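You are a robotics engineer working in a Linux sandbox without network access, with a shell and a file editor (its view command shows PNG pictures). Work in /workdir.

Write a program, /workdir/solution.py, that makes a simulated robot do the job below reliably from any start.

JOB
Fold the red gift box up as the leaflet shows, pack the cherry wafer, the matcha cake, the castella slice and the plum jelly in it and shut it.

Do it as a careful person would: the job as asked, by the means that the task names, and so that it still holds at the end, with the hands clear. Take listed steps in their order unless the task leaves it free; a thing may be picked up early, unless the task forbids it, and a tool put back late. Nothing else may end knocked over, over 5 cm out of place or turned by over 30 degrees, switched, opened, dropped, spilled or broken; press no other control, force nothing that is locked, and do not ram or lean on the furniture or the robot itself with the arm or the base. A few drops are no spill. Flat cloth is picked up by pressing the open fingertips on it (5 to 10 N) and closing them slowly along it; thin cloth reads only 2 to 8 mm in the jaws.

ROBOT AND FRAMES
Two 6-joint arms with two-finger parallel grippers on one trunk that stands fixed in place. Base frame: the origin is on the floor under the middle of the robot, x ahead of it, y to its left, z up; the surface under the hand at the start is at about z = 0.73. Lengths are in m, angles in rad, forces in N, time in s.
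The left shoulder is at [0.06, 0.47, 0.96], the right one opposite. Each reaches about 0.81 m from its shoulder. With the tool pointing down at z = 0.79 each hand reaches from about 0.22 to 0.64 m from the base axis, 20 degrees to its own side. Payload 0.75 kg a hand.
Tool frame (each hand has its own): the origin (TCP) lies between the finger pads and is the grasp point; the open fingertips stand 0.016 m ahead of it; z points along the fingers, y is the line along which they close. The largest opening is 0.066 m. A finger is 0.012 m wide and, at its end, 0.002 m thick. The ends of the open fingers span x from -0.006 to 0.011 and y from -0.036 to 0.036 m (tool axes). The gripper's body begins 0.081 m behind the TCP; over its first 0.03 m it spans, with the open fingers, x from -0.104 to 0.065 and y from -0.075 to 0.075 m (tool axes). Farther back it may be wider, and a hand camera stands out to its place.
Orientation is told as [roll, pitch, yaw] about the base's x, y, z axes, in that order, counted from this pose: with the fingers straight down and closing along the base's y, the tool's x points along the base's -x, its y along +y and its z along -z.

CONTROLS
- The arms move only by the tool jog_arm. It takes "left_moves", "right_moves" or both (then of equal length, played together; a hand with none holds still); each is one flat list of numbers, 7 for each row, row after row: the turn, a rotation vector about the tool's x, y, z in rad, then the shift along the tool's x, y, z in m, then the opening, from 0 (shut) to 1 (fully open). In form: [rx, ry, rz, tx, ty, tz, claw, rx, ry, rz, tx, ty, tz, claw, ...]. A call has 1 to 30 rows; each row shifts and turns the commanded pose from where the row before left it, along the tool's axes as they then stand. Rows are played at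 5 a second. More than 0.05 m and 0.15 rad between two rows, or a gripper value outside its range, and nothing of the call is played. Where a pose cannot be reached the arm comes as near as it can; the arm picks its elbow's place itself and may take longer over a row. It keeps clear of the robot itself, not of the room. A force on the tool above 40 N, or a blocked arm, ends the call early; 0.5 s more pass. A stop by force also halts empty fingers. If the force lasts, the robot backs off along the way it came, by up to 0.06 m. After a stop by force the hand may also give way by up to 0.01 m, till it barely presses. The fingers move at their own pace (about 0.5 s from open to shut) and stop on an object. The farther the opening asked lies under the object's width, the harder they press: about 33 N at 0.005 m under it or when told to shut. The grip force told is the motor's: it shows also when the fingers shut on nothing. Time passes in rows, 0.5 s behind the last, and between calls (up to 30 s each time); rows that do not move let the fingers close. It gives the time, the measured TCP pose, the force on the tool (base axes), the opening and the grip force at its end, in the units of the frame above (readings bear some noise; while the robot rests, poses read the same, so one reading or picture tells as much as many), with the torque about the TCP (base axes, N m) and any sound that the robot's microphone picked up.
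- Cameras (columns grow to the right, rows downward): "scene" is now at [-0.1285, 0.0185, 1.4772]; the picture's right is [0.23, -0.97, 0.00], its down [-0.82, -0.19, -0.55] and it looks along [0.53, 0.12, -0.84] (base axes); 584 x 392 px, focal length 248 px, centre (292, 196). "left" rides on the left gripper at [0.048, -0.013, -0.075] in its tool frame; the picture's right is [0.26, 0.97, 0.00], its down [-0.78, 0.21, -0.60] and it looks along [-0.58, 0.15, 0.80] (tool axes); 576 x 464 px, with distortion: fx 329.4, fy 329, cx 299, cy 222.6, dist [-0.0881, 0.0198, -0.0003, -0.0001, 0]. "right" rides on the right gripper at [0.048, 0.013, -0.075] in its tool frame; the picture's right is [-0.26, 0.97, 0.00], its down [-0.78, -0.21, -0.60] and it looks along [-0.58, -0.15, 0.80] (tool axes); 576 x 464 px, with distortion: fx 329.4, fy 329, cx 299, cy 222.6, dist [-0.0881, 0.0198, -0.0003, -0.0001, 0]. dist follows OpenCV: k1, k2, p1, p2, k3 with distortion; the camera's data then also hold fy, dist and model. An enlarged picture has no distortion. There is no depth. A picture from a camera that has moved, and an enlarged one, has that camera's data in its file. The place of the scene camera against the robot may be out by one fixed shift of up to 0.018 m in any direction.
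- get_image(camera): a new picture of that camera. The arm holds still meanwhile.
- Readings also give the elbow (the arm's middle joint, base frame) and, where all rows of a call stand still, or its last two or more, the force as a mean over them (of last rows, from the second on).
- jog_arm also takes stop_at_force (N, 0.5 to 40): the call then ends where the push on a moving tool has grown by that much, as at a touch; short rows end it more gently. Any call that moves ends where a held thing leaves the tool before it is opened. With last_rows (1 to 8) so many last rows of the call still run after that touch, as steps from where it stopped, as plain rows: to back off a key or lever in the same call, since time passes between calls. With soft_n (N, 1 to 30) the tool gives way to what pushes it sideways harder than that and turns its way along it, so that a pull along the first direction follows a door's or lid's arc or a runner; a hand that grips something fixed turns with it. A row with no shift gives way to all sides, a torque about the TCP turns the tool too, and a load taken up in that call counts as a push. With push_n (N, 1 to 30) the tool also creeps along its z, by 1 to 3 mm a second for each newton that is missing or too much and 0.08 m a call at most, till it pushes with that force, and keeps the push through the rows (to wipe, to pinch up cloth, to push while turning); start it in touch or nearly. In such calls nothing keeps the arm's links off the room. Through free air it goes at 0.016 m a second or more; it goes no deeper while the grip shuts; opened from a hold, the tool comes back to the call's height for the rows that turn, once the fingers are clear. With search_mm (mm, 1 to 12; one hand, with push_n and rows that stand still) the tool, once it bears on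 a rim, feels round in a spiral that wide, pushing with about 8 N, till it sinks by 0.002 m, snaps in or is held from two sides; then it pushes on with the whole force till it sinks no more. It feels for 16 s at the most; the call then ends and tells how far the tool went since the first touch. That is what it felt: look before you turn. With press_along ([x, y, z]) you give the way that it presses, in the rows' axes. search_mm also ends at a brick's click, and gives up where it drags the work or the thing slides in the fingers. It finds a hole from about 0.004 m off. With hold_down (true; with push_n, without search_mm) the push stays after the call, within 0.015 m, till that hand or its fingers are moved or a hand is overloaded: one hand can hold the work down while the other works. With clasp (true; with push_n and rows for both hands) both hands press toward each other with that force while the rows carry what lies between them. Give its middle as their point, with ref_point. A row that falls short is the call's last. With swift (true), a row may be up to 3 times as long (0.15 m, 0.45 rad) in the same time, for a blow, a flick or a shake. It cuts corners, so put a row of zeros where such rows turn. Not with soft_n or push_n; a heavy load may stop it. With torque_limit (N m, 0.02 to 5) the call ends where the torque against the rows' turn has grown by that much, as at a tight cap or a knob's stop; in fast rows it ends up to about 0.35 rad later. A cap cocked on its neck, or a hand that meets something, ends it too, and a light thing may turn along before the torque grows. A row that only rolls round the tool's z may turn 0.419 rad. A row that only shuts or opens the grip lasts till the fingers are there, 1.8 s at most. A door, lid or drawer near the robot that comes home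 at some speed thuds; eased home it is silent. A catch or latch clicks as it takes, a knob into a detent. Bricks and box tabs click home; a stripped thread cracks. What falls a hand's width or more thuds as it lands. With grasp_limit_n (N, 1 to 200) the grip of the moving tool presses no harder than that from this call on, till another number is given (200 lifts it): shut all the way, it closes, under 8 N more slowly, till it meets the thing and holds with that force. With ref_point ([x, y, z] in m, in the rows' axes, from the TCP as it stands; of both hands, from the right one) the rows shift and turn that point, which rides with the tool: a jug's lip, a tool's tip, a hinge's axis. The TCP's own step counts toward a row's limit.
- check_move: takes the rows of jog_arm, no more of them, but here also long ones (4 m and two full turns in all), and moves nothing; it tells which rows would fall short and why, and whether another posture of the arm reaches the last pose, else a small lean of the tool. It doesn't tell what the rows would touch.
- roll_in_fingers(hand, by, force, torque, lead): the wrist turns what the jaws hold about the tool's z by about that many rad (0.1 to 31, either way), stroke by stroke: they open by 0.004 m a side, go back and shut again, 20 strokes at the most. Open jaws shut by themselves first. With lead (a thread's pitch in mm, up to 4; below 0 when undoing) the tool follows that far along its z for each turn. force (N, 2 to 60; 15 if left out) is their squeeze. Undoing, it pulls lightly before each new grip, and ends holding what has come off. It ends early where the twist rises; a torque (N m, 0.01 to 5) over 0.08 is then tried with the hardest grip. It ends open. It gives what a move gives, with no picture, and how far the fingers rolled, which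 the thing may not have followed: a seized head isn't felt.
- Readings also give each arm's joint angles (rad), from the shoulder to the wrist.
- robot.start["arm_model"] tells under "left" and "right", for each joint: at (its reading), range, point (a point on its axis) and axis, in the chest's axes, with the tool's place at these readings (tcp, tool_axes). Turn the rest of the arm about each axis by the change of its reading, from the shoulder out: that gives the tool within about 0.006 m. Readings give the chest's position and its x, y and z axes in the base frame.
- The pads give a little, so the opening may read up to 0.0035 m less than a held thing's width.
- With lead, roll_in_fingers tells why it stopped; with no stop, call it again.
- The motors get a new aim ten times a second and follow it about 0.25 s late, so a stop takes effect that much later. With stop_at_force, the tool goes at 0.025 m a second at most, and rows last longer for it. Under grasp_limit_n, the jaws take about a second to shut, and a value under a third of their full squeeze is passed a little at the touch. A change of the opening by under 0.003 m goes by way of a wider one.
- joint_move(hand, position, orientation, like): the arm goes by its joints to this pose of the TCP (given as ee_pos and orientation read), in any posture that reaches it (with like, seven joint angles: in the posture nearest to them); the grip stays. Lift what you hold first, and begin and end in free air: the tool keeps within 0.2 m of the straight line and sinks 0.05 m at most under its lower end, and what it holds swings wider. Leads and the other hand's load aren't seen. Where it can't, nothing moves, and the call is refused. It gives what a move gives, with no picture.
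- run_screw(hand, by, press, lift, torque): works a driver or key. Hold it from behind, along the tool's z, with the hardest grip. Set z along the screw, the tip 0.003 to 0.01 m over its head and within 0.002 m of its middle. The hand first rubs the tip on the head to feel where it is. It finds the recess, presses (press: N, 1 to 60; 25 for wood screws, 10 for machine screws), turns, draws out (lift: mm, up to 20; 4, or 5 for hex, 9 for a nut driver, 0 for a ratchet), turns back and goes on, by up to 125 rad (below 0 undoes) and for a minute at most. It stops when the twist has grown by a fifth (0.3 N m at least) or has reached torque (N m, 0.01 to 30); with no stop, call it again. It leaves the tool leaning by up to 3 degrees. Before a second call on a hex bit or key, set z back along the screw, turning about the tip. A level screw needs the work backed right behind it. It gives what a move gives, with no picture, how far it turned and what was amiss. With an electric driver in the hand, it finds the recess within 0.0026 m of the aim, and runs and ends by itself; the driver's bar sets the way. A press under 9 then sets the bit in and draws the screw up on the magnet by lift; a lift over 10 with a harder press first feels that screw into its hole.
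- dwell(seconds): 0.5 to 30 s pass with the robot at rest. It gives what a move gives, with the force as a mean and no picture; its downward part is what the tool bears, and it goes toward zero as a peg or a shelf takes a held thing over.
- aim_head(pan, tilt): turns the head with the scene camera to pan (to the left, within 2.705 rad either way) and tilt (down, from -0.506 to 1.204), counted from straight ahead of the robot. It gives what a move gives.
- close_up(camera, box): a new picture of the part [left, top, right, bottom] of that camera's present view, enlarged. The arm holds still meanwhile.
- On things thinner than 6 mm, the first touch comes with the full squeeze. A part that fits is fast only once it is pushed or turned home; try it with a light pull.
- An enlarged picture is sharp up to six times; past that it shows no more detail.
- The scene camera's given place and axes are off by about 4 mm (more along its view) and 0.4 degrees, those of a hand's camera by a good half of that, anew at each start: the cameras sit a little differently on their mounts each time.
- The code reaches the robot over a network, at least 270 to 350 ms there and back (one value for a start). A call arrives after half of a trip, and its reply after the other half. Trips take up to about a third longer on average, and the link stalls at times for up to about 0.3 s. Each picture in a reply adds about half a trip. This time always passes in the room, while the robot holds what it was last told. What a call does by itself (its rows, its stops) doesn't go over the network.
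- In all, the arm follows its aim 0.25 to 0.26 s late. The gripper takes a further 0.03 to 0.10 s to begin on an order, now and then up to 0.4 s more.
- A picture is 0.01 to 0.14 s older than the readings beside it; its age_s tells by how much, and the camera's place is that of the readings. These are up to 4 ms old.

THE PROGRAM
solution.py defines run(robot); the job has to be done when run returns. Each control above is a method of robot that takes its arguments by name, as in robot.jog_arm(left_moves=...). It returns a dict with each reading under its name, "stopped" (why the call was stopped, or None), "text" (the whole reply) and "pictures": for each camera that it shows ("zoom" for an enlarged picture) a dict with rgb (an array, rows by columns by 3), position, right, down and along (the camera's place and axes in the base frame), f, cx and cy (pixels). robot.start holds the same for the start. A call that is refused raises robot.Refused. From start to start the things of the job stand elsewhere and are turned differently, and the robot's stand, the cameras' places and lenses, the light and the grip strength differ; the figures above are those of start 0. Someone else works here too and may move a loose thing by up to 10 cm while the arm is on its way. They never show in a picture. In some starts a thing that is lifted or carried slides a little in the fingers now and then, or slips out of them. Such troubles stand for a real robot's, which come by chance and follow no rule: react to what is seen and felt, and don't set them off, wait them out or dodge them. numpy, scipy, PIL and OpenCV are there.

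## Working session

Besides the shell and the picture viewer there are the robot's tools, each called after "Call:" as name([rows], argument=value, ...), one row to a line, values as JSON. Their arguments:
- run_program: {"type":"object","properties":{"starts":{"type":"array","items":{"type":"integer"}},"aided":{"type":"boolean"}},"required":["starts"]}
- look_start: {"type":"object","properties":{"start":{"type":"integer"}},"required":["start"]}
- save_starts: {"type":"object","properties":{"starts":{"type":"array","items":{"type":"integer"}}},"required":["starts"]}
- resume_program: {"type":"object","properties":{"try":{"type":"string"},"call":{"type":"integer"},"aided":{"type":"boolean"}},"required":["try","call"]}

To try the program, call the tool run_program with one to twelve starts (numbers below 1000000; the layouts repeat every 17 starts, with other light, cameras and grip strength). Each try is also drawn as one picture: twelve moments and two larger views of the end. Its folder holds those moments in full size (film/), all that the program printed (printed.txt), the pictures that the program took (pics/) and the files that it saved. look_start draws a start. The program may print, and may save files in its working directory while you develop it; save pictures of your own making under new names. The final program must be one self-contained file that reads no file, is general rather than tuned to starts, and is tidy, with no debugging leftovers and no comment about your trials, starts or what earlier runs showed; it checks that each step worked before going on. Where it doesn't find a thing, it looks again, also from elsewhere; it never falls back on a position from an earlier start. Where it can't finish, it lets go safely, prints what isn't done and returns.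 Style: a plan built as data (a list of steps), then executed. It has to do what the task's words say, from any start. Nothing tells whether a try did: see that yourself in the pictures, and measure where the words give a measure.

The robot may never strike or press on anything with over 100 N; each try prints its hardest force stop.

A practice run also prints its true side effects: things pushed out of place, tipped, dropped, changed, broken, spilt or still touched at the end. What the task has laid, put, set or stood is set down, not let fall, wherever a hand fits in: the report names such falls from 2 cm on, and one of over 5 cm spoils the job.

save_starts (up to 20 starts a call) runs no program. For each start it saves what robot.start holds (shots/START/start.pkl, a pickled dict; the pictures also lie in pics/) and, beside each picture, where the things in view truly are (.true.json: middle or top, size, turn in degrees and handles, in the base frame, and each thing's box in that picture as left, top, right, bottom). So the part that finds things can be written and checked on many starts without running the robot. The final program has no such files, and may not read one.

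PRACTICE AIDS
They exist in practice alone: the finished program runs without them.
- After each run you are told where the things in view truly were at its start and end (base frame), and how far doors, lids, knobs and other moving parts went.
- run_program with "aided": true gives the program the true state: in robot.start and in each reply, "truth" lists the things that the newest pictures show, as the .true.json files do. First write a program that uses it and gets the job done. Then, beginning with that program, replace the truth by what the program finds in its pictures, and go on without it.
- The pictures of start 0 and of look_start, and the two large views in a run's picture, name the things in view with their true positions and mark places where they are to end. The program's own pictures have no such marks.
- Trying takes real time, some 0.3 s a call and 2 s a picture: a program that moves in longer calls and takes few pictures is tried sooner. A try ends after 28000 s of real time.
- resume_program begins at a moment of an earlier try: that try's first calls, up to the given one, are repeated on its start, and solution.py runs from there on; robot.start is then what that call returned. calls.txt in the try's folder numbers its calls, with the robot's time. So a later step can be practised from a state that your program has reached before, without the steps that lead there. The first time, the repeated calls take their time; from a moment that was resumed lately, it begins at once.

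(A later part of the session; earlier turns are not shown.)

Call:
run_program(starts=[133,1036,1014,1032,1025,1033,1037,1001,1013,1026,1006,1028], aided=false)

```text
start 133: the program ran to its end; ended at 1581 s after 633 calls; force stops 0; side effects: none; picture: runs/090_start133/film.png
truly, at the start (base frame, m): red gift box middle [0.451, 0.02, 0.731], turned -15.0 degrees; cherry wafer middle [0.365, 0.398, 0.743], turned -49.0 degrees; red gift box inside top [0.452, 0.021, 0.733], turned -15.0 degrees; matcha cake middle [0.386, -0.332, 0.743], turned -157.0 degrees; castella slice middle [0.444, 0.459, 0.743], turned -54.0 degrees; plum jelly middle [0.431, -0.421, 0.743], turned -148.0 degrees; red gift box left back ear middle [0.367, 0.151, 0.731], turned to 0.0 degrees (shut 90.0, open 0.0); red gift box left lid wing middle [0.403, 0.249, 0.731], turned to 0.0 degrees (shut 90.0, open 0.0); red gift box left front ear middle [0.312, -0.055, 0.731], turned to -0.0 degrees (shut 90.0, open 0.0); red gift box wall top middle [0.417, -0.109, 0.731], turned to -0.0 degrees (shut 90.0, open 0.0); red gift box inner wall middle [0.41, -0.135, 0.731], turned to 0.0 degrees (shut 90.0, open 0.0); red gift box front wall middle [0.424, -0.083, 0.731], turned to -0.0 degrees (shut 90.0, open 0.0); red gift box back wall middle [0.478, 0.122, 0.731], turned to -0.0 degrees (shut 90.0, open 0.0); red gift box left side middle [0.34, 0.049, 0.731], turned to 0.0 degrees (shut 90.0, open 0.0); red gift box lid middle [0.504, 0.219, 0.731], turned to 0.0 degrees (shut 90.0, open 0.0); red gift box lid flap middle [0.529, 0.312, 0.731], turned to 0.0 degrees (shut 90.0, open 0.0)
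truly, at the end (base frame, m): red gift box middle [0.421, 0.016, 0.731], turned -21.0 degrees; cherry wafer middle [0.4, 0.058, 0.742], turned -20.0 degrees; matcha cake middle [0.377, 0.0, 0.742], turned 159.0 degrees; castella slice middle [0.466, 0.038, 0.742], turned -21.0 degrees; black sweets tray middle [0.402, 0.431, 0.737], turned -54.0 degrees; brown sweets tray middle [0.409, -0.376, 0.737], turned -153.0 degrees; red gift box wall top middle [0.393, -0.057, 0.78], turned to 85.7 degrees (shut 90.0, open 0.0); red gift box back wall middle [0.451, 0.093, 0.756], turned to 87.6 degrees (shut 90.0, open 0.0); red gift box front wall middle [0.392, -0.06, 0.756], turned to 89.4 degrees (shut 90.0, open 0.0); red gift box left lid wing middle [0.344, 0.051, 0.758], turned to 96.5 degrees (shut 90.0, open 0.0); red gift box left side middle [0.336, 0.049, 0.756], turned to 89.7 degrees (shut 90.0, open 0.0); red gift box inner wall middle [0.395, -0.054, 0.756], turned to 93.4 degrees (shut 90.0, open 0.0); folded orange t-shirt middle [0.47, -0.411, 0.559], turned -89.0 degrees; red gift box lid flap middle [0.396, -0.049, 0.753], turned to 84.8 degrees (shut 90.0, open 0.0)
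truly, parts that move: red gift box left back ear turns from 90 (shut) to 0 (open) degrees: 0 at the start, -63 to 158.5 on the way, 89.4 at the end; red gift box left lid wing turns from 90 (shut) to 0 (open) degrees: 0 at the start, 0 to 164.4 on the way, 96.5 at the end; red gift box left front ear turns from 90 (shut) to 0 (open) degrees: -0 at the start, -65.1 to 145.3 on the way, 89.6 at the end; red gift box wall top turns from 90 (shut) to 0 (open) degrees: -0 at the start, -0.3 to 97.3 on the way, 85.7 at the end; red gift box inner wall turns from 90 (shut) to 0 (open) degrees: 0 at the start, 0 to 109.6 on the way, 93.4 at the end; red gift box front wall turns from 90 (shut) to 0 (open) degrees: -0 at the start, -1.2 to 90.4 on the way, 89.4 at the end; red gift box back wall turns from 90 (shut) to 0 (open) degrees: -0 at the start, -6.9 to 90.7 on the way, 87.6 at the end; red gift box left side turns from 90 (shut) to 0 (open) degrees: 0 at the start, -0.2 to 156.6 on the way, 89.7 at the end
Could not yet loosen the near side: the pictures don't show it done.
The box is folded, packed and shut.

start 1036: the program ran to its end; ended at 1517 s after 617 calls; force stops 0; side effects: none; picture: runs/090_start1036/film.png
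truly, at the start (base frame, m): red gift box middle [0.454, -0.033, 0.731], turned -2.0 degrees; cherry wafer middle [0.415, 0.379, 0.743], turned 87.0 degrees; red gift box inside top [0.454, -0.031, 0.733], turned -2.0 degrees; matcha cake middle [0.459, -0.363, 0.743], turned -79.0 degrees; castella slice middle [0.315, 0.39, 0.743], turned 82.0 degrees; plum jelly middle [0.555, -0.337, 0.743], turned -70.0 degrees; red gift box left front ear middle [0.336, -0.137, 0.731], turned to -0.0 degrees (shut 90.0, open 0.0); red gift box wall top middle [0.45, -0.166, 0.731], turned to -0.0 degrees (shut 90.0, open 0.0); red gift box front wall middle [0.451, -0.139, 0.731], turned to -0.0 degrees (shut 90.0, open 0.0); red gift box inner wall middle [0.45, -0.193, 0.731], turned to 0.0 degrees (shut 90.0, open 0.0); red gift box left side middle [0.339, -0.029, 0.731], turned to 0.0 degrees (shut 90.0, open 0.0); red gift box right front ear middle [0.567, -0.144, 0.731], turned to -0.0 degrees (shut 90.0, open 0.0); red gift box right side middle [0.57, -0.036, 0.731], turned to 0.0 degrees (shut 90.0, open 0.0); brown sweets tray middle [0.507, -0.35, 0.737], turned -75.0 degrees; red gift box left back ear middle [0.342, 0.076, 0.731], turned to 0.0 degrees (shut 90.0, open 0.0); red gift box back wall middle [0.457, 0.073, 0.731], turned to -0.0 degrees (shut 90.0, open 0.0)
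truly, at the end (base frame, m): red gift box middle [0.399, -0.024, 0.731], turned -17.0 degrees; cherry wafer middle [0.372, 0.021, 0.742], turned 75.0 degrees; matcha cake middle [0.355, -0.043, 0.742], turned 163.0 degrees; castella slice middle [0.441, -0.001, 0.742], turned 163.0 degrees; black sweets tray middle [0.365, 0.385, 0.737], turned 84.0 degrees; brown sweets tray middle [0.507, -0.35, 0.737], turned -75.0 degrees; red gift box wall top middle [0.377, -0.099, 0.779], turned to 93.2 degrees (shut 90.0, open 0.0); red gift box front wall middle [0.376, -0.102, 0.756], turned to 89.4 degrees (shut 90.0, open 0.0); red gift box inner wall middle [0.378, -0.095, 0.756], turned to 86.0 degrees (shut 90.0, open 0.0); red gift box lid flap middle [0.379, -0.091, 0.753], turned to 84.8 degrees (shut 90.0, open 0.0)
truly, parts that move: red gift box left front ear turns from 90 (shut) to 0 (open) degrees: -0 at the start, -63.6 to 146.1 on the way, 89.6 at the end; red gift box wall top turns from 90 (shut) to 0 (open) degrees: -0 at the start, -0.4 to 98.1 on the way, 93.2 at the end; red gift box front wall turns from 90 (shut) to 0 (open) degrees: -0 at the start, -1.1 to 90.5 on the way, 89.4 at the end; red gift box inner wall turns from 90 (shut) to 0 (open) degrees: 0 at the start, -0.1 to 102.8 on the way, 86 at the end; red gift box left side turns from 90 (shut) to 0 (open) degrees: 0 at the start, -0.2 to 156.2 on the way, 89.7 at the end; red gift box right front ear turns from 90 (shut) to 0 (open) degrees: -0 at the start, -57.2 to 146.8 on the way, 89.6 at the end; red gift box right side turns from 90 (shut) to 0 (open) degrees: 0 at the start, -0.1 to 154.3 on the way, 91.6 at the end; red gift box left back ear turns from 90 (shut) to 0 (open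) degrees: 0 at the start, -62.9 to 158.2 on the way, 89.4 at the end
Could not yet loosen the near side: the pictures don't show it done.
The box is folded, packed and shut.

start 1014: the program ran to its end; ended at 1554 s after 625 calls; force stops 0; side effects: none; picture: runs/090_start1014/film.png
truly, at the start (base frame, m): red gift box middle [0.451, 0.027, 0.732], turned 175.0 degrees; cherry wafer middle [0.449, 0.45, 0.743], turned -114.0 degrees; red gift box inside top [0.451, 0.025, 0.733], turned 175.0 degrees; matcha cake middle [0.41, -0.464, 0.743], turned 18.0 degrees; castella slice middle [0.539, 0.405, 0.743], turned -119.0 degrees; plum jelly middle [0.372, -0.371, 0.743], turned 27.0 degrees; red gift box right front ear middle [0.345, 0.144, 0.732], turned to -0.0 degrees (shut 90.0, open 0.0); red gift box right side middle [0.336, 0.037, 0.732], turned to -0.0 degrees (shut 90.0, open 0.0); red gift box front wall middle [0.46, 0.132, 0.732], turned to -0.0 degrees (shut 90.0, open 0.0); red gift box wall top middle [0.463, 0.16, 0.731], turned to 0.0 degrees (shut 90.0, open 0.0); red gift box inner wall middle [0.465, 0.186, 0.731], turned to 0.0 degrees (shut 90.0, open 0.0); red gift box right back ear middle [0.326, -0.067, 0.731], turned to 0.0 degrees (shut 90.0, open 0.0); red gift box right lid wing middle [0.327, -0.172, 0.732], turned to 0.0 degrees (shut 90.0, open 0.0); red gift box back wall middle [0.441, -0.078, 0.732], turned to 0.0 degrees (shut 90.0, open 0.0); red gift box left front ear middle [0.576, 0.124, 0.732], turned to -0.0 degrees (shut 90.0, open 0.0); red gift box lid middle [0.432, -0.179, 0.732], turned to -0.0 degrees (shut 90.0, open 0.0)
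truly, at the end (base frame, m): red gift box middle [0.414, -0.013, 0.731], turned -168.0 degrees; cherry wafer middle [0.366, 0.015, 0.742], turned -77.0 degrees; matcha cake middle [0.385, -0.053, 0.742], turned 10.0 degrees; castella slice middle [0.437, 0.021, 0.742], turned -166.0 degrees; plum jelly middle [0.459, -0.036, 0.742], turned 13.0 degrees; brown sweets tray middle [0.391, -0.418, 0.737], turned 22.0 degrees; black sweets tray middle [0.494, 0.428, 0.737], turned -117.0 degrees; red gift box right back ear middle [0.367, -0.103, 0.756], turned to 89.4 degrees (shut 90.0, open 0.0); red gift box back wall middle [0.431, -0.093, 0.756], turned to 87.5 degrees (shut 90.0, open 0.0); red gift box wall top middle [0.398, 0.064, 0.779], turned to 93.2 degrees (shut 90.0, open 0.0); red gift box front wall middle [0.398, 0.068, 0.756], turned to 89.4 degrees (shut 90.0, open 0.0); red gift box inner wall middle [0.399, 0.061, 0.756], turned to 85.9 degrees (shut 90.0, open 0.0); red gift box lid flap middle [0.4, 0.056, 0.753], turned to 84.7 degrees (shut 90.0, open 0.0); red gift box right lid wing middle [0.331, -0.035, 0.758], turned to 94.8 degrees (shut 90.0, open 0.0)
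truly, parts that move: red gift box right front ear turns from 90 (shut) to 0 (open) degrees: -0 at the start, -58 to 145.2 on the way, 89.6 at the end; red gift box right side turns from 90 (shut) to 0 (open) degrees: -0 at the start, -0.2 to 154.6 on the way, 89.7 at the end; red gift box front wall turns from 90 (shut) to 0 (open) degrees: -0 at the start, -0.8 to 90.5 on the way, 89.4 at the end; red gift box wall top turns from 90 (shut) to 0 (open) degrees: 0 at the start, -0.2 to 97.8 on the way, 93.2 at the end; red gift box inner wall turns from 90 (shut) to 0 (open) degrees: 0 at the start, 0 to 102.1 on the way, 85.9 at the end; red gift box right back ear turns from 90 (shut) to 0 (open) degrees: 0 at the start, -58 to 158.5 on the way, 89.4 at the end; red gift box right lid wing turns from 90 (shut) to 0 (open) degrees: 0 at the start, 0 to 164.9 on the way, 94.8 at the end; red gift box back wall turns from 90 (shut) to 0 (open) degrees: 0 at the start, -4.2 to 90.7 on the way, 87.5 at the end
Could not yet loosen the near side: the pictures don't show it done.
The box is folded, packed and shut.

start 1032: the program ran to its end; ended at 1550 s after 615 calls; force stops 0; side effects: none; picture: runs/090_start1032/film.png
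truly, at the start (base frame, m): red gift box middle [0.454, -0.01, 0.731], turned 10.0 degrees; cherry wafer middle [0.411, 0.48, 0.743], turned -1.0 degrees; red gift box inside top [0.454, -0.008, 0.733], turned 10.0 degrees; matcha cake middle [0.373, -0.308, 0.743], turned -133.0 degrees; castella slice middle [0.418, 0.579, 0.743], turned -6.0 degrees; plum jelly middle [0.45, -0.372, 0.743], turned -124.0 degrees; red gift box lid middle [0.417, 0.193, 0.731], turned to 0.0 degrees (shut 90.0, open 0.0); red gift box left lid wing middle [0.312, 0.177, 0.731], turned to 0.0 degrees (shut 90.0, open 0.0); red gift box left side middle [0.34, -0.031, 0.731], turned to 0.0 degrees (shut 90.0, open 0.0); red gift box left front ear middle [0.36, -0.137, 0.731], turned to -0.0 degrees (shut 90.0, open 0.0); red gift box lid flap middle [0.399, 0.287, 0.731], turned to 0.0 degrees (shut 90.0, open 0.0); red gift box back wall middle [0.435, 0.094, 0.731], turned to -0.0 degrees (shut 90.0, open 0.0); red gift box left back ear middle [0.321, 0.073, 0.731], turned to 0.0 degrees (shut 90.0, open 0.0); red gift box front wall middle [0.473, -0.114, 0.731], turned to -0.0 degrees (shut 90.0, open 0.0); red gift box right lid wing middle [0.52, 0.215, 0.731], turned to 0.0 degrees (shut 90.0, open 0.0); red gift box wall top middle [0.478, -0.141, 0.731], turned to -0.0 degrees (shut 90.0, open 0.0)
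truly, at the end (base frame, m): red gift box middle [0.375, 0.075, 0.731], turned -23.0 degrees; cherry wafer middle [0.357, 0.123, 0.742], turned -24.0 degrees; matcha cake middle [0.331, 0.061, 0.742], turned 158.0 degrees; castella slice middle [0.422, 0.091, 0.742], turned -23.0 degrees; brown sweets tray middle [0.412, -0.34, 0.737], turned -129.0 degrees; black sweets tray middle [0.415, 0.53, 0.737], turned -4.0 degrees; red gift box left back ear middle [0.347, 0.172, 0.756], turned to 89.4 degrees (shut 90.0, open 0.0); red gift box back wall middle [0.408, 0.15, 0.756], turned to 87.6 degrees (shut 90.0, open 0.0); red gift box left lid wing middle [0.3, 0.112, 0.758], turned to 98.1 degrees (shut 90.0, open 0.0); red gift box left side middle [0.291, 0.111, 0.756], turned to 89.9 degrees (shut 90.0, open 0.0); red gift box lid middle [0.378, 0.081, 0.776], turned to 94.9 degrees (shut 90.0, open 0.0); red gift box right back ear middle [0.466, 0.121, 0.756], turned to 89.4 degrees (shut 90.0, open 0.0); folded orange t-shirt middle [0.47, -0.411, 0.559], turned -89.0 degrees
truly, parts that move: red gift box lid turns from 90 (shut) to 0 (open) degrees: 0 at the start, -1.7 to 94.9 on the way, 94.9 at the end; red gift box left lid wing turns from 90 (shut) to 0 (open) degrees: 0 at the start, 0 to 165 on the way, 98.1 at the end; red gift box left side turns from 90 (shut) to 0 (open) degrees: 0 at the start, -0.1 to 156.2 on the way, 89.9 at the end; red gift box left front ear turns from 90 (shut) to 0 (open) degrees: -0 at the start, -63.5 to 147.1 on the way, 89.6 at the end; red gift box lid flap turns from 90 (shut) to 0 (open) degrees: 0 at the start, 0 to 101.2 on the way, 84.7 at the end; red gift box back wall turns from 90 (shut) to 0 (open)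 degrees: -0 at the start, -4.8 to 90.7 on the way, 87.6 at the end; red gift box left back ear turns from 90 (shut) to 0 (open) degrees: 0 at the start, -61.9 to 158 on the way, 89.4 at the end; red gift box front wall turns from 90 (shut) to 0 (open) degrees: -0 at the start, -0.6 to 90.6 on the way, 89.4 at the end
Could not yet loosen the near side: the pictures don't show it done.
The box is folded, packed and shut.

start 1025: the program ran to its end; ended at 1581 s after 630 calls; force stops 0; side effects: none; picture: runs/090_start1025/film.png
truly, at the start (base frame, m): red gift box middle [0.482, 0.017, 0.731], turned 0.0 degrees; cherry wafer middle [0.461, 0.462, 0.743], turned -107.0 degrees; red gift box inside top [0.482, 0.018, 0.733], turned 0.0 degrees; matcha cake middle [0.464, -0.337, 0.743], turned 151.0 degrees; castella slice middle [0.555, 0.428, 0.743], turned -112.0 degrees; plum jelly middle [0.422, -0.428, 0.743], turned 160.0 degrees; red gift box left front ear middle [0.366, -0.091, 0.731], turned to -0.0 degrees (shut 90.0, open 0.0); red gift box left back ear middle [0.366, 0.122, 0.731], turned to 0.0 degrees (shut 90.0, open 0.0); red gift box left side middle [0.366, 0.017, 0.731], turned to 0.0 degrees (shut 90.0, open 0.0); red gift box wall top middle [0.482, -0.116, 0.731], turned to -0.0 degrees (shut 90.0, open 0.0); red gift box inner wall middle [0.482, -0.143, 0.731], turned to -0.0 degrees (shut 90.0, open 0.0); red gift box front wall middle [0.482, -0.089, 0.731], turned to -0.0 degrees (shut 90.0, open 0.0); red gift box left lid wing middle [0.376, 0.226, 0.731], turned to 0.0 degrees (shut 90.0, open 0.0); red gift box back wall middle [0.482, 0.123, 0.731], turned to -0.0 degrees (shut 90.0, open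 0.0); red gift box lid middle [0.482, 0.223, 0.731], turned to 0.0 degrees (shut 90.0, open 0.0); red gift box lid flap middle [0.482, 0.319, 0.731], turned to 0.0 degrees (shut 90.0, open 0.0)
truly, at the end (base frame, m): red gift box middle [0.379, -0.042, 0.731], turned -8.0 degrees; cherry wafer middle [0.349, -0.002, 0.742], turned -95.0 degrees; red gift box inside top [0.38, -0.041, 0.733], turned -8.0 degrees; matcha cake middle [0.34, -0.07, 0.742], turned 172.0 degrees; castella slice middle [0.419, -0.012, 0.742], turned 171.0 degrees; brown sweets tray middle [0.443, -0.382, 0.737], turned 155.0 degrees; black sweets tray middle [0.508, 0.445, 0.737], turned -110.0 degrees; red gift box wall top middle [0.368, -0.12, 0.779], turned to 93.4 degrees (shut 90.0, open 0.0); red gift box front wall middle [0.368, -0.123, 0.756], turned to 89.4 degrees (shut 90.0, open 0.0); red gift box inner wall middle [0.369, -0.116, 0.755], turned to 85.8 degrees (shut 90.0, open 0.0); red gift box lid flap middle [0.37, -0.112, 0.753], turned to 84.7 degrees (shut 90.0, open 0.0); folded orange t-shirt middle [0.47, -0.411, 0.559], turned -89.0 degrees; red gift box left back ear middle [0.326, 0.044, 0.756], turned to 89.4 degrees (shut 90.0, open 0.0); red gift box lid middle [0.38, -0.035, 0.776], turned to 94.9 degrees (shut 90.0, open 0.0)
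truly, parts that move: red gift box left front ear turns from 90 (shut) to 0 (open) degrees: -0 at the start, -62.7 to 146 on the way, 89.6 at the end; red gift box left back ear turns from 90 (shut) to 0 (open) degrees: 0 at the start, -62.6 to 158.3 on the way, 89.4 at the end; red gift box left side turns from 90 (shut) to 0 (open) degrees: 0 at the start, -0.2 to 155.9 on the way, 89.9 at the end; red gift box wall top turns from 90 (shut) to 0 (open) degrees: -0 at the start, -0.2 to 98.3 on the way, 93.4 at the end; red gift box inner wall turns from 90 (shut) to 0 (open) degrees: -0 at the start, -0 to 104.9 on the way, 85.8 at the end; red gift box front wall turns from 90 (shut) to 0 (open) degrees: -0 at the start, -1.9 to 90.6 on the way, 89.4 at the end; red gift box left lid wing turns from 90 (shut) to 0 (open) degrees: 0 at the start, 0 to 166.2 on the way, 98.1 at the end; red gift box back wall turns from 90 (shut) to 0 (open) degrees: -0 at the start, -0.9 to 90.7 on the way, 87.5 at the end
Could not yet loosen the near side: the pictures don't show it done.
Could not yet loosen the near side: the pictures don't show it done.
The box is folded, packed and shut.

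start 1033: the program ran to its end; ended at 1648 s after 661 calls; force stops 0; side effects: none; picture: runs/090_start1033/film.png
truly, at the start (base frame, m): red gift box middle [0.396, 0.076, 0.731], turned 147.0 degrees; cherry wafer middle [0.387, 0.398, 0.743], turned -44.0 degrees; red gift box inside top [0.395, 0.074, 0.733], turned 147.0 degrees; matcha cake middle [0.35, -0.353, 0.743], turned -117.0 degrees; castella slice middle [0.46, 0.467, 0.743], turned -49.0 degrees; plum jelly middle [0.442, -0.392, 0.743], turned -108.0 degrees; red gift box right front ear middle [0.359, 0.229, 0.731], turned to -0.0 degrees (shut 90.0, open 0.0); red gift box right side middle [0.3, 0.139, 0.731], turned to 0.0 degrees (shut 90.0, open 0.0); red gift box front wall middle [0.454, 0.164, 0.731], turned to -0.0 degrees (shut 90.0, open 0.0); red gift box wall top middle [0.469, 0.187, 0.731], turned to -0.0 degrees (shut 90.0, open 0.0); red gift box inner wall middle [0.484, 0.209, 0.731], turned to -0.0 degrees (shut 90.0, open 0.0); red gift box lid middle [0.283, -0.097, 0.731], turned to -0.0 degrees (shut 90.0, open 0.0); red gift box lid flap middle [0.23, -0.177, 0.731], turned to 0.0 degrees (shut 90.0, open 0.0); red gift box right lid wing middle [0.193, -0.042, 0.731], turned to 0.0 degrees (shut 90.0, open 0.0); red gift box back wall middle [0.338, -0.013, 0.731], turned to -0.0 degrees (shut 90.0, open 0.0); red gift box left lid wing middle [0.37, -0.157, 0.731], turned to 0.0 degrees (shut 90.0, open 0.0)
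truly, at the end (base frame, m): red gift box middle [0.431, 0.033, 0.731], turned -159.0 degrees; cherry wafer middle [0.382, 0.053, 0.742], turned -69.0 degrees; matcha cake middle [0.41, -0.011, 0.742], turned -158.0 degrees; castella slice middle [0.452, 0.074, 0.742], turned 22.0 degrees; plum jelly middle [0.478, 0.017, 0.742], turned -70.0 degrees; brown sweets tray middle [0.396, -0.373, 0.737], turned -113.0 degrees; black sweets tray middle [0.424, 0.433, 0.737], turned -47.0 degrees; red gift box wall top middle [0.402, 0.106, 0.779], turned to 93.3 degrees (shut 90.0, open 0.0); red gift box front wall middle [0.401, 0.109, 0.756], turned to 89.4 degrees (shut 90.0, open 0.0); red gift box inner wall middle [0.404, 0.102, 0.755], turned to 85.8 degrees (shut 90.0, open 0.0); red gift box lid flap middle [0.405, 0.098, 0.753], turned to 84.7 degrees (shut 90.0, open 0.0); folded orange t-shirt middle [0.47, -0.461, 0.559], turned -89.0 degrees
truly, parts that move: red gift box right front ear turns from 90 (shut) to 0 (open) degrees: -0 at the start, -55.4 to 145.1 on the way, 89.6 at the end; red gift box right side turns from 90 (shut) to 0 (open) degrees: 0 at the start, -0.2 to 153.7 on the way, 89.9 at the end; red gift box front wall turns from 90 (shut) to 0 (open) degrees: -0 at the start, -0.5 to 90.5 on the way, 89.4 at the end; red gift box wall top turns from 90 (shut) to 0 (open) degrees: -0 at the start, -0.1 to 97.5 on the way, 93.3 at the end; red gift box inner wall turns from 90 (shut) to 0 (open) degrees: -0 at the start, -0 to 103.4 on the way, 85.8 at the end; red gift box lid turns from 90 (shut) to 0 (open) degrees: -0 at the start, -1.9 to 94.9 on the way, 94.9 at the end; red gift box lid flap turns from 90 (shut) to 0 (open) degrees: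 0 at the start, 0 to 100.7 on the way, 84.7 at the end; red gift box right lid wing turns from 90 (shut) to 0 (open) degrees: 0 at the start, 0 to 164.2 on the way, 94.1 at the end
Could not yet loosen the near side: the pictures don't show it done.
Could not yet stand the near wing up: the right hand cannot reach [ 0.453 -0.102  0.752].
The box is folded, packed and shut.

start 1037: the program ran to its end; ended at 1663 s after 668 calls; force stops 0; side effects: none; picture: runs/090_start1037/film.png
truly, at the start (base frame, m): red gift box middle [0.409, -0.128, 0.731], turned 7.0 degrees; cherry wafer middle [0.332, 0.405, 0.743], turned -75.0 degrees; red gift box inside top [0.409, -0.127, 0.733], turned 7.0 degrees; matcha cake middle [0.465, -0.408, 0.743], turned 78.0 degrees; castella slice middle [0.43, 0.426, 0.743], turned -80.0 degrees; plum jelly middle [0.366, -0.395, 0.743], turned 87.0 degrees; red gift box lid flap middle [0.374, 0.172, 0.731], turned to 0.0 degrees (shut 90.0, open 0.0); red gift box lid middle [0.385, 0.077, 0.731], turned to 0.0 degrees (shut 90.0, open 0.0); red gift box right lid wing middle [0.49, 0.092, 0.731], turned to 0.0 degrees (shut 90.0, open 0.0); red gift box left lid wing middle [0.28, 0.068, 0.731], turned to 0.0 degrees (shut 90.0, open 0.0); red gift box back wall middle [0.397, -0.023, 0.731], turned to -0.0 degrees (shut 90.0, open 0.0); red gift box right back ear middle [0.512, -0.011, 0.731], turned to 0.0 degrees (shut 90.0, open 0.0); red gift box left side middle [0.294, -0.142, 0.731], turned to 0.0 degrees (shut 90.0, open 0.0); red gift box left back ear middle [0.282, -0.037, 0.731], turned to 0.0 degrees (shut 90.0, open 0.0); red gift box left front ear middle [0.306, -0.248, 0.731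], turned to -0.0 degrees (shut 90.0, open 0.0); black sweets tray middle [0.381, 0.415, 0.737], turned -78.0 degrees
truly, at the end (base frame, m): red gift box middle [0.356, -0.045, 0.731], turned -20.0 degrees; cherry wafer middle [0.335, -0.001, 0.742], turned -20.0 degrees; red gift box inside top [0.356, -0.043, 0.733], turned -20.0 degrees; matcha cake middle [0.316, -0.059, 0.742], turned -19.0 degrees; castella slice middle [0.401, -0.026, 0.742], turned -21.0 degrees; black sweets tray middle [0.381, 0.415, 0.737], turned -78.0 degrees; brown sweets tray middle [0.415, -0.401, 0.737], turned 82.0 degrees; red gift box wall top middle [0.329, -0.119, 0.779], turned to 93.3 degrees (shut 90.0, open 0.0); red gift box front wall middle [0.328, -0.122, 0.756], turned to 89.4 degrees (shut 90.0, open 0.0); red gift box inner wall middle [0.33, -0.115, 0.756], turned to 85.9 degrees (shut 90.0, open 0.0); red gift box lid flap middle [0.332, -0.111, 0.753], turned to 84.8 degrees (shut 90.0, open 0.0); red gift box right side middle [0.442, -0.076, 0.756], turned to 89.7 degrees (shut 90.0, open 0.0); red gift box right lid wing middle [0.437, -0.069, 0.758], turned to 96.7 degrees (shut 90.0, open 0.0); red gift box left back ear middle [0.321, 0.051, 0.756], turned to 89.4 degrees (shut 90.0, open 0.0); red gift box lid middle [0.358, -0.038, 0.776], turned to 94.9 degrees (shut 90.0, open 0.0)
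truly, parts that move: red gift box lid flap turns from 90 (shut) to 0 (open) degrees: 0 at the start, 0 to 125.4 on the way, 84.8 at the end; red gift box lid turns from 90 (shut) to 0 (open) degrees: 0 at the start, -2 to 94.9 on the way, 94.9 at the end; red gift box right lid wing turns from 90 (shut) to 0 (open) degrees: 0 at the start, 0 to 162.4 on the way, 96.7 at the end; red gift box left lid wing turns from 90 (shut) to 0 (open) degrees: 0 at the start, 0 to 166.2 on the way, 96.8 at the end; red gift box back wall turns from 90 (shut) to 0 (open) degrees: -0 at the start, -5.8 to 90.7 on the way, 87.6 at the end; red gift box right back ear turns from 90 (shut) to 0 (open) degrees: 0 at the start, -68.6 to 156 on the way, 89.4 at the end; red gift box left side turns from 90 (shut) to 0 (open) degrees: 0 at the start, -0.2 to 154.8 on the way, 89.7 at the end; red gift box left back ear turns from 90 (shut) to 0 (open) degrees: 0 at the start, -53.4 to 157.9 on the way, 89.4 at the end
Could not yet loosen the near side: the pictures don't show it done.
Could not yet loosen the near side: the pictures don't show it done.
The box is folded, packed and shut.

start 1001: the program ran to its end; ended at 1602 s after 655 calls; force stops 0; side effects: none; picture: runs/090_start1001/film.png
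truly, at the start (base frame, m): red gift box middle [0.447, -0.081, 0.731], turned -2.0 degrees; cherry wafer middle [0.467, 0.34, 0.743], turned -72.0 degrees; red gift box inside top [0.447, -0.08, 0.733], turned -2.0 degrees; matcha cake middle [0.51, -0.421, 0.743], turned -89.0 degrees; castella slice middle [0.563, 0.366, 0.743], turned -77.0 degrees; plum jelly middle [0.61, -0.411, 0.743], turned -80.0 degrees; red gift box left front ear middle [0.328, -0.185, 0.731], turned to -0.0 degrees (shut 90.0, open 0.0); red gift box wall top middle [0.443, -0.214, 0.731], turned to -0.0 degrees (shut 90.0, open 0.0); red gift box front wall middle [0.444, -0.187, 0.731], turned to -0.0 degrees (shut 90.0, open 0.0); red gift box inner wall middle [0.442, -0.241, 0.731], turned to 0.0 degrees (shut 90.0, open 0.0); red gift box left lid wing middle [0.348, 0.131, 0.731], turned to 0.0 degrees (shut 90.0, open 0.0); red gift box lid middle [0.453, 0.125, 0.731], turned to 0.0 degrees (shut 90.0, open 0.0); red gift box lid flap middle [0.456, 0.221, 0.731], turned to 0.0 degrees (shut 90.0, open 0.0); red gift box left side middle [0.331, -0.078, 0.731], turned to 0.0 degrees (shut 90.0, open 0.0); red gift box back wall middle [0.45, 0.024, 0.731], turned to -0.0 degrees (shut 90.0, open 0.0); red gift box left back ear middle [0.335, 0.027, 0.731], turned to 0.0 degrees (shut 90.0, open 0.0)
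truly, at the end (base frame, m): red gift box middle [0.345, -0.026, 0.731], turned -3.0 degrees; cherry wafer middle [0.309, 0.014, 0.742], turned -92.0 degrees; red gift box inside top [0.345, -0.025, 0.733], turned -3.0 degrees; matcha cake middle [0.306, -0.054, 0.742], turned 178.0 degrees; castella slice middle [0.384, 0.014, 0.742], turned 177.0 degrees; plum jelly middle [0.374, -0.066, 0.742], turned -92.0 degrees; black sweets tray middle [0.515, 0.353, 0.737], turned -75.0 degrees; brown sweets tray middle [0.56, -0.416, 0.737], turned -85.0 degrees; red gift box wall top middle [0.34, -0.105, 0.779], turned to 91.0 degrees (shut 90.0, open 0.0); red gift box front wall middle [0.34, -0.108, 0.756], turned to 89.4 degrees (shut 90.0, open 0.0); red gift box inner wall middle [0.341, -0.101, 0.756], turned to 88.1 degrees (shut 90.0, open 0.0); red gift box lid flap middle [0.341, -0.096, 0.753], turned to 84.8 degrees (shut 90.0, open 0.0); red gift box right front ear middle [0.403, -0.108, 0.756], turned to 89.6 degrees (shut 90.0, open 0.0); red gift box back wall middle [0.349, 0.056, 0.756], turned to 87.6 degrees (shut 90.0, open 0.0); folded orange t-shirt middle [0.47, -0.461, 0.559], turned -89.0 degrees
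truly, parts that move: red gift box left front ear turns from 90 (shut) to 0 (open) degrees: -0 at the start, -34.6 to 147 on the way, 89.6 at the end; red gift box wall top turns from 90 (shut) to 0 (open) degrees: -0 at the start, -0.5 to 98.3 on the way, 91 at the end; red gift box front wall turns from 90 (shut) to 0 (open) degrees: -0 at the start, -2.4 to 90.5 on the way, 89.4 at the end; red gift box inner wall turns from 90 (shut) to 0 (open) degrees: 0 at the start, 0 to 102.1 on the way, 88.1 at the end; red gift box left lid wing turns from 90 (shut) to 0 (open) degrees: 0 at the start, 0 to 164.9 on the way, 98.4 at the end; red gift box lid turns from 90 (shut) to 0 (open) degrees: 0 at the start, -1.8 to 94.9 on the way, 94.9 at the end; red gift box lid flap turns from 90 (shut) to 0 (open) degrees: 0 at the start, 0 to 125 on the way, 84.8 at the end; red gift box left side turns from 90 (shut) to 0 (open) degrees: 0 at the start, -0.2 to 148.2 on the way, 89.7 at the end
Could not yet loosen the near side: the pictures don't show it done.
The box is folded, packed and shut.

start 1013: the program ran to its end; ended at 1770 s after 720 calls; force stops 0; side effects: none; picture: runs/090_start1013/film.png
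truly, at the start (base frame, m): red gift box middle [0.446, -0.025, 0.731], turned -3.0 degrees; cherry wafer middle [0.512, 0.417, 0.743], turned 68.0 degrees; red gift box inside top [0.446, -0.024, 0.733], turned -3.0 degrees; matcha cake middle [0.345, -0.326, 0.743], turned -107.0 degrees; castella slice middle [0.422, 0.459, 0.743], turned 63.0 degrees; plum jelly middle [0.443, -0.348, 0.743], turned -98.0 degrees; red gift box left front ear middle [0.324, -0.126, 0.731], turned to -0.0 degrees (shut 90.0, open 0.0); red gift box left side middle [0.33, -0.018, 0.731], turned to 0.0 degrees (shut 90.0, open 0.0); red gift box front wall middle [0.439, -0.131, 0.731], turned to -0.0 degrees (shut 90.0, open 0.0); red gift box wall top middle [0.438, -0.158, 0.731], turned to -0.0 degrees (shut 90.0, open 0.0); red gift box inner wall middle [0.436, -0.185, 0.731], turned to 0.0 degrees (shut 90.0, open 0.0); red gift box left lid wing middle [0.353, 0.19, 0.731], turned to 0.0 degrees (shut 90.0, open 0.0); red gift box left back ear middle [0.337, 0.087, 0.731], turned to 0.0 degrees (shut 90.0, open 0.0); red gift box lid middle [0.458, 0.181, 0.731], turned to 0.0 degrees (shut 90.0, open 0.0); red gift box lid flap middle [0.464, 0.276, 0.731], turned to 0.0 degrees (shut 90.0, open 0.0); red gift box back wall middle [0.452, 0.08, 0.731], turned to -0.0 degrees (shut 90.0, open 0.0)
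truly, at the end (base frame, m): red gift box middle [0.338, -0.059, 0.731], turned -12.0 degrees; cherry wafer middle [0.309, -0.018, 0.742], turned 78.0 degrees; red gift box inside top [0.338, -0.057, 0.733], turned -12.0 degrees; matcha cake middle [0.292, -0.079, 0.742], turned 169.0 degrees; castella slice middle [0.379, -0.033, 0.742], turned 168.0 degrees; brown sweets tray middle [0.394, -0.337, 0.737], turned -103.0 degrees; black sweets tray middle [0.467, 0.438, 0.737], turned 65.0 degrees; red gift box wall top middle [0.321, -0.136, 0.779], turned to 93.1 degrees (shut 90.0, open 0.0); red gift box front wall middle [0.32, -0.139, 0.756], turned to 89.4 degrees (shut 90.0, open 0.0); red gift box inner wall middle [0.322, -0.132, 0.756], turned to 86.1 degrees (shut 90.0, open 0.0); red gift box lid flap middle [0.323, -0.128, 0.753], turned to 84.7 degrees (shut 90.0, open 0.0); red gift box lid middle [0.339, -0.052, 0.776], turned to 94.9 degrees (shut 90.0, open 0.0); red gift box right side middle [0.427, -0.078, 0.756], turned to 90.1 degrees (shut 90.0, open 0.0); red gift box right lid wing middle [0.422, -0.072, 0.758], turned to 96.7 degrees (shut 90.0, open 0.0); red gift box left side middle [0.248, -0.04, 0.756], turned to 89.7 degrees (shut 90.0, open 0.0); red gift box left lid wing middle [0.256, -0.036, 0.758], turned to 96.5 degrees (shut 90.0, open 0.0)
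truly, parts that move: red gift box left front ear turns from 90 (shut) to 0 (open) degrees: -0 at the start, -60.8 to 145.5 on the way, 89.6 at the end; red gift box left side turns from 90 (shut) to 0 (open) degrees: 0 at the start, -0.2 to 155.4 on the way, 89.7 at the end; red gift box front wall turns from 90 (shut) to 0 (open) degrees: -0 at the start, -0.9 to 90.6 on the way, 89.4 at the end; red gift box wall top turns from 90 (shut) to 0 (open) degrees: -0 at the start, -0.4 to 97.2 on the way, 93.1 at the end; red gift box inner wall turns from 90 (shut) to 0 (open) degrees: 0 at the start, -0.1 to 102.5 on the way, 86.1 at the end; red gift box left lid wing turns from 90 (shut) to 0 (open) degrees: 0 at the start, -0.1 to 164.8 on the way, 96.5 at the end; red gift box left back ear turns from 90 (shut) to 0 (open) degrees: 0 at the start, -60.8 to 158.4 on the way, 89.4 at the end; red gift box lid turns from 90 (shut) to 0 (open) degrees: 0 at the start, -2.6 to 94.9 on the way, 94.9 at the end
Could not yet loosen the near side: the pictures don't show it done.
Could not yet stand the near wing up: the left hand did not get under the near wing.
Could not yet stand the near wing up: the left hand did not get under the near wing.
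Could not yet stand the near wing up: the left hand did not get under the near wing.
Could not yet stand the near wing up: the left hand did not get under the near wing.
Could not yet stand the near wing up: the pictures don't show it done.
The box is folded, packed and shut.

start 1026: the program ran to its end; ended at 1788 s after 769 calls; force stops 3, the hardest at 40 N; side effects: none; picture: runs/090_start1026/film.png
truly, at the start (base frame, m): red gift box middle [0.454, -0.016, 0.731], turned 5.0 degrees; cherry wafer middle [0.376, 0.439, 0.743], turned -66.0 degrees; red gift box inside top [0.454, -0.014, 0.733], turned 5.0 degrees; matcha cake middle [0.369, -0.412, 0.743], turned 13.0 degrees; castella slice middle [0.469, 0.476, 0.743], turned -71.0 degrees; plum jelly middle [0.341, -0.316, 0.743], turned 22.0 degrees; red gift box left front ear middle [0.349, -0.134, 0.731], turned to -0.0 degrees (shut 90.0, open 0.0); red gift box left side middle [0.339, -0.027, 0.731], turned to 0.0 degrees (shut 90.0, open 0.0); red gift box front wall middle [0.464, -0.121, 0.731], turned to -0.0 degrees (shut 90.0, open 0.0); red gift box wall top middle [0.466, -0.148, 0.731], turned to -0.0 degrees (shut 90.0, open 0.0); red gift box inner wall middle [0.469, -0.175, 0.731], turned to 0.0 degrees (shut 90.0, open 0.0); red gift box left lid wing middle [0.329, 0.183, 0.731], turned to 0.0 degrees (shut 90.0, open 0.0); red gift box lid middle [0.434, 0.19, 0.731], turned to 0.0 degrees (shut 90.0, open 0.0); red gift box lid flap middle [0.425, 0.285, 0.731], turned to 0.0 degrees (shut 90.0, open 0.0); red gift box left back ear middle [0.329, 0.078, 0.731], turned to 0.0 degrees (shut 90.0, open 0.0); red gift box back wall middle [0.444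, 0.09, 0.731], turned to -0.0 degrees (shut 90.0, open 0.0)
truly, at the end (base frame, m): red gift box middle [0.338, -0.038, 0.731], turned 5.0 degrees; cherry wafer middle [0.299, -0.006, 0.742], turned -84.0 degrees; red gift box inside top [0.338, -0.036, 0.733], turned 5.0 degrees; matcha cake middle [0.369, -0.352, 0.743], turned -56.0 degrees; castella slice middle [0.469, 0.476, 0.743], turned -71.0 degrees; plum jelly middle [0.343, -0.302, 0.743], turned 23.0 degrees; brown sweets tray middle [0.359, -0.362, 0.737], turned 16.0 degrees; black sweets tray middle [0.423, 0.458, 0.737], turned -69.0 degrees; red gift box lid flap middle [0.311, 0.256, 0.746], turned to 48.7 degrees (shut 90.0, open 0.0); red gift box right lid wing middle [0.403, 0.178, 0.75], turned to 99.0 degrees (shut 90.0, open 0.0); red gift box left lid wing middle [0.235, 0.163, 0.75], turned to 98.8 degrees (shut 90.0, open 0.0); red gift box lid middle [0.319, 0.167, 0.732], turned to -0.0 degrees (shut 90.0, open 0.0); red gift box wall top middle [0.345, -0.116, 0.779], turned to 93.5 degrees (shut 90.0, open 0.0); red gift box front wall middle [0.346, -0.119, 0.756], turned to 89.4 degrees (shut 90.0, open 0.0); red gift box inner wall middle [0.345, -0.112, 0.755], turned to 85.6 degrees (shut 90.0, open 0.0); red gift box right front ear middle [0.407, -0.11, 0.756], turned to 89.6 degrees (shut 90.0, open 0.0)
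truly, parts that move: red gift box left front ear turns from 90 (shut) to 0 (open) degrees: -0 at the start, -61.6 to 145.3 on the way, 89.6 at the end; red gift box left side turns from 90 (shut) to 0 (open) degrees: 0 at the start, -0.1 to 155.6 on the way, 90.3 at the end; red gift box front wall turns from 90 (shut) to 0 (open) degrees: -0 at the start, -0.5 to 90.5 on the way, 89.4 at the end; red gift box wall top turns from 90 (shut) to 0 (open) degrees: -0 at the start, -0.2 to 98.1 on the way, 93.5 at the end; red gift box inner wall turns from 90 (shut) to 0 (open) degrees: 0 at the start, 0 to 102.5 on the way, 85.6 at the end; red gift box left lid wing turns from 90 (shut) to 0 (open) degrees: 0 at the start, 0 to 165 on the way, 98.8 at the end; red gift box lid turns from 90 (shut) to 0 (open) degrees: 0 at the start, -1.9 to 8.5 on the way, -0 at the end; red gift box lid flap turns from 90 (shut) to 0 (open) degrees: 0 at the start, 0 to 86 on the way, 48.7 at the end
Could not yet loosen the near side: the pictures don't show it done.
Could not yet loosen the near side: a move ended early (right hand out of reach, approached as far as the arm can).
Could not yet pack the matcha cake: the matcha cake is not where it was.
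Could not yet pack the matcha cake: the jaws could not take the matcha cake.
Could not yet pack the matcha cake: the jaws could not take the matcha cake.
Could not yet pack the matcha cake: the jaws could not take the matcha cake.
Could not yet pack the matcha cake: the jaws could not take the matcha cake.
Could not yet pack the matcha cake: the jaws could not take the matcha cake.
Could not yet pack the matcha cake: the jaws could not take the matcha cake.
Could not yet pack the matcha cake: a move ended early (stopped in row 1 (right hand): the force on the tool passed its limit at 40 N (the readings are from after the stop); the commanded pose is now the measured one).
Could not yet pack the matcha cake: a move ended early (stopped in row 1 (right hand): the force on the tool passed its limit at 40 N (the readings are from after the stop); the commanded pose is now the measured one).
Could not yet pack the matcha cake: a move ended early (stopped in row 1 (right hand): the force on the tool passed its limit at 40 N (the readings are from after the stop); the commanded pose is now the measured one).
Stopped: a move ended early (stopped in row 1 (right hand): the force on the tool passed its limit at 40 N (the readings are from after the stop); the commanded pose is now the measured one). Not done: pack the matcha cake; pack the castella slice; pack the plum jelly; leave all sweets in their places; leave the near back ear square; leave the far back ear square; raise the back wall; shut the lid.

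start 1006: the program ran to its end; ended at 1618 s after 638 calls; force stops 0; side effects: none; picture: runs/090_start1006/film.png
truly, at the start (base frame, m): red gift box middle [0.495, -0.038, 0.731], turned 12.0 degrees; cherry wafer middle [0.364, 0.458, 0.743], turned 179.0 degrees; red gift box inside top [0.495, -0.036, 0.733], turned 12.0 degrees; matcha cake middle [0.445, -0.398, 0.743], turned 171.0 degrees; castella slice middle [0.357, 0.359, 0.743], turned 174.0 degrees; plum jelly middle [0.437, -0.497, 0.743], turned -180.0 degrees; red gift box left front ear middle [0.404, -0.167, 0.731], turned to -0.0 degrees (shut 90.0, open 0.0); red gift box left lid wing middle [0.348, 0.145, 0.731], turned to 0.0 degrees (shut 90.0, open 0.0); red gift box left back ear middle [0.36, 0.041, 0.731], turned to 0.0 degrees (shut 90.0, open 0.0); red gift box left side middle [0.382, -0.062, 0.731], turned to 0.0 degrees (shut 90.0, open 0.0); red gift box wall top middle [0.522, -0.168, 0.731], turned to -0.0 degrees (shut 90.0, open 0.0); red gift box front wall middle [0.517, -0.141, 0.731], turned to -0.0 degrees (shut 90.0, open 0.0); red gift box inner wall middle [0.528, -0.194, 0.731], turned to -0.0 degrees (shut 90.0, open 0.0); red gift box lid middle [0.452, 0.164, 0.731], turned to 0.0 degrees (shut 90.0, open 0.0); red gift box back wall middle [0.473, 0.066, 0.731], turned to -0.0 degrees (shut 90.0, open 0.0); red gift box lid flap middle [0.432, 0.258, 0.731], turned to 0.0 degrees (shut 90.0, open 0.0)
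truly, at the end (base frame, m): red gift box middle [0.392, -0.011, 0.731], turned -16.0 degrees; cherry wafer middle [0.366, 0.029, 0.742], turned 164.0 degrees; matcha cake middle [0.349, -0.034, 0.742], turned 163.0 degrees; castella slice middle [0.437, 0.011, 0.742], turned 164.0 degrees; black sweets tray middle [0.36, 0.408, 0.737], turned 176.0 degrees; brown sweets tray middle [0.441, -0.448, 0.737], turned 175.0 degrees; red gift box wall top middle [0.37, -0.086, 0.779], turned to 93.4 degrees (shut 90.0, open 0.0); red gift box front wall middle [0.369, -0.089, 0.756], turned to 89.4 degrees (shut 90.0, open 0.0); red gift box inner wall middle [0.371, -0.082, 0.755], turned to 85.7 degrees (shut 90.0, open 0.0); red gift box lid flap middle [0.372, -0.078, 0.753], turned to 84.8 degrees (shut 90.0, open 0.0); red gift box back wall middle [0.415, 0.069, 0.756], turned to 87.6 degrees (shut 90.0, open 0.0)
truly, parts that move: red gift box left front ear turns from 90 (shut) to 0 (open) degrees: -0 at the start, -68.5 to 144.9 on the way, 89.6 at the end; red gift box left lid wing turns from 90 (shut) to 0 (open) degrees: 0 at the start, 0 to 165.2 on the way, 97.1 at the end; red gift box left back ear turns from 90 (shut) to 0 (open) degrees: 0 at the start, -67.9 to 158.2 on the way, 89.4 at the end; red gift box left side turns from 90 (shut) to 0 (open) degrees: 0 at the start, -0.2 to 157.7 on the way, 89.7 at the end; red gift box wall top turns from 90 (shut) to 0 (open) degrees: -0 at the start, -0.3 to 97.8 on the way, 93.4 at the end; red gift box front wall turns from 90 (shut) to 0 (open) degrees: -0 at the start, -1.2 to 90.5 on the way, 89.4 at the end; red gift box inner wall turns from 90 (shut) to 0 (open) degrees: -0 at the start, -0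 to 101.4 on the way, 85.7 at the end; red gift box lid turns from 90 (shut) to 0 (open) degrees: 0 at the start, -1.9 to 94.9 on the way, 94.9 at the end
Could not yet loosen the near side: the pictures don't show it done.
The box is folded, packed and shut.

start 1028: the program ran to its end; ended at 1684 s after 707 calls; force stops 0; side effects: none; picture: runs/090_start1028/film.png
truly, at the start (base frame, m): red gift box middle [0.443, 0.129, 0.731], turned 177.0 degrees; cherry wafer middle [0.333, 0.535, 0.743], turned -61.0 degrees; red gift box inside top [0.443, 0.128, 0.733], turned 177.0 degrees; matcha cake middle [0.47, -0.29, 0.743], turned 77.0 degrees; castella slice middle [0.423, 0.578, 0.743], turned -66.0 degrees; plum jelly middle [0.371, -0.274, 0.743], turned 86.0 degrees; red gift box right front ear middle [0.332, 0.242, 0.731], turned to -0.0 degrees (shut 90.0, open 0.0); red gift box wall top middle [0.449, 0.262, 0.731], turned to -0.0 degrees (shut 90.0, open 0.0); red gift box inner wall middle [0.45, 0.289, 0.731], turned to -0.0 degrees (shut 90.0, open 0.0); red gift box front wall middle [0.447, 0.235, 0.731], turned to -0.0 degrees (shut 90.0, open 0.0); red gift box right side middle [0.327, 0.135, 0.731], turned to 0.0 degrees (shut 90.0, open 0.0); red gift box right back ear middle [0.323, 0.029, 0.731], turned to 0.0 degrees (shut 90.0, open 0.0); red gift box right lid wing middle [0.328, -0.075, 0.731], turned to 0.0 degrees (shut 90.0, open 0.0); red gift box left front ear middle [0.563, 0.231, 0.731], turned to -0.0 degrees (shut 90.0, open 0.0); red gift box back wall middle [0.438, 0.024, 0.731], turned to -0.0 degrees (shut 90.0, open 0.0); red gift box lid middle [0.433, -0.077, 0.731], turned to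 0.0 degrees (shut 90.0, open 0.0)
truly, at the end (base frame, m): red gift box middle [0.372, 0.088, 0.731], turned -150.0 degrees; cherry wafer middle [0.32, 0.102, 0.742], turned 31.0 degrees; matcha cake middle [0.356, 0.042, 0.742], turned 30.0 degrees; castella slice middle [0.386, 0.131, 0.742], turned 31.0 degrees; black sweets tray middle [0.378, 0.557, 0.737], turned -64.0 degrees; brown sweets tray middle [0.42, -0.282, 0.737], turned 81.0 degrees; red gift box wall top middle [0.332, 0.155, 0.779], turned to 92.1 degrees (shut 90.0, open 0.0); red gift box front wall middle [0.331, 0.158, 0.756], turned to 89.4 degrees (shut 90.0, open 0.0); red gift box inner wall middle [0.334, 0.152, 0.756], turned to 87.0 degrees (shut 90.0, open 0.0); red gift box lid flap middle [0.337, 0.148, 0.753], turned to 84.7 degrees (shut 90.0, open 0.0); red gift box left side middle [0.451, 0.134, 0.756], turned to 91.3 degrees (shut 90.0, open 0.0); red gift box lid middle [0.376, 0.081, 0.776], turned to 94.9 degrees (shut 90.0, open 0.0); red gift box right lid wing middle [0.302, 0.041, 0.758], turned to 97.7 degrees (shut 90.0, open 0.0); red gift box right side middle [0.293, 0.041, 0.756], turned to 89.7 degrees (shut 90.0, open 0.0)
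truly, parts that move: red gift box right front ear turns from 90 (shut) to 0 (open) degrees: -0 at the start, -52.3 to 145.6 on the way, 89.6 at the end; red gift box wall top turns from 90 (shut) to 0 (open) degrees: -0 at the start, -0.8 to 98.3 on the way, 92.1 at the end; red gift box inner wall turns from 90 (shut) to 0 (open) degrees: -0 at the start, -0 to 103.2 on the way, 87 at the end; red gift box front wall turns from 90 (shut) to 0 (open) degrees: -0 at the start, -0.8 to 90.5 on the way, 89.4 at the end; red gift box right side turns from 90 (shut) to 0 (open) degrees: 0 at the start, -0.2 to 152.7 on the way, 89.7 at the end; red gift box right back ear turns from 90 (shut) to 0 (open) degrees: 0 at the start, -48.2 to 157.9 on the way, 89.4 at the end; red gift box right lid wing turns from 90 (shut) to 0 (open) degrees: 0 at the start, 0 to 164.4 on the way, 97.7 at the end; red gift box left front ear turns from 90 (shut) to 0 (open) degrees: -0 at the start, -70 to 145.8 on the way, 89.6 at the end
Could not yet loosen the near side: the pictures don't show it done.
Could not yet pack the castella slice: a move ended early (stopped in row 11 (left hand): the held thing left the tool; the commanded pose is now the measured one).
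The box is folded, packed and shut.
```

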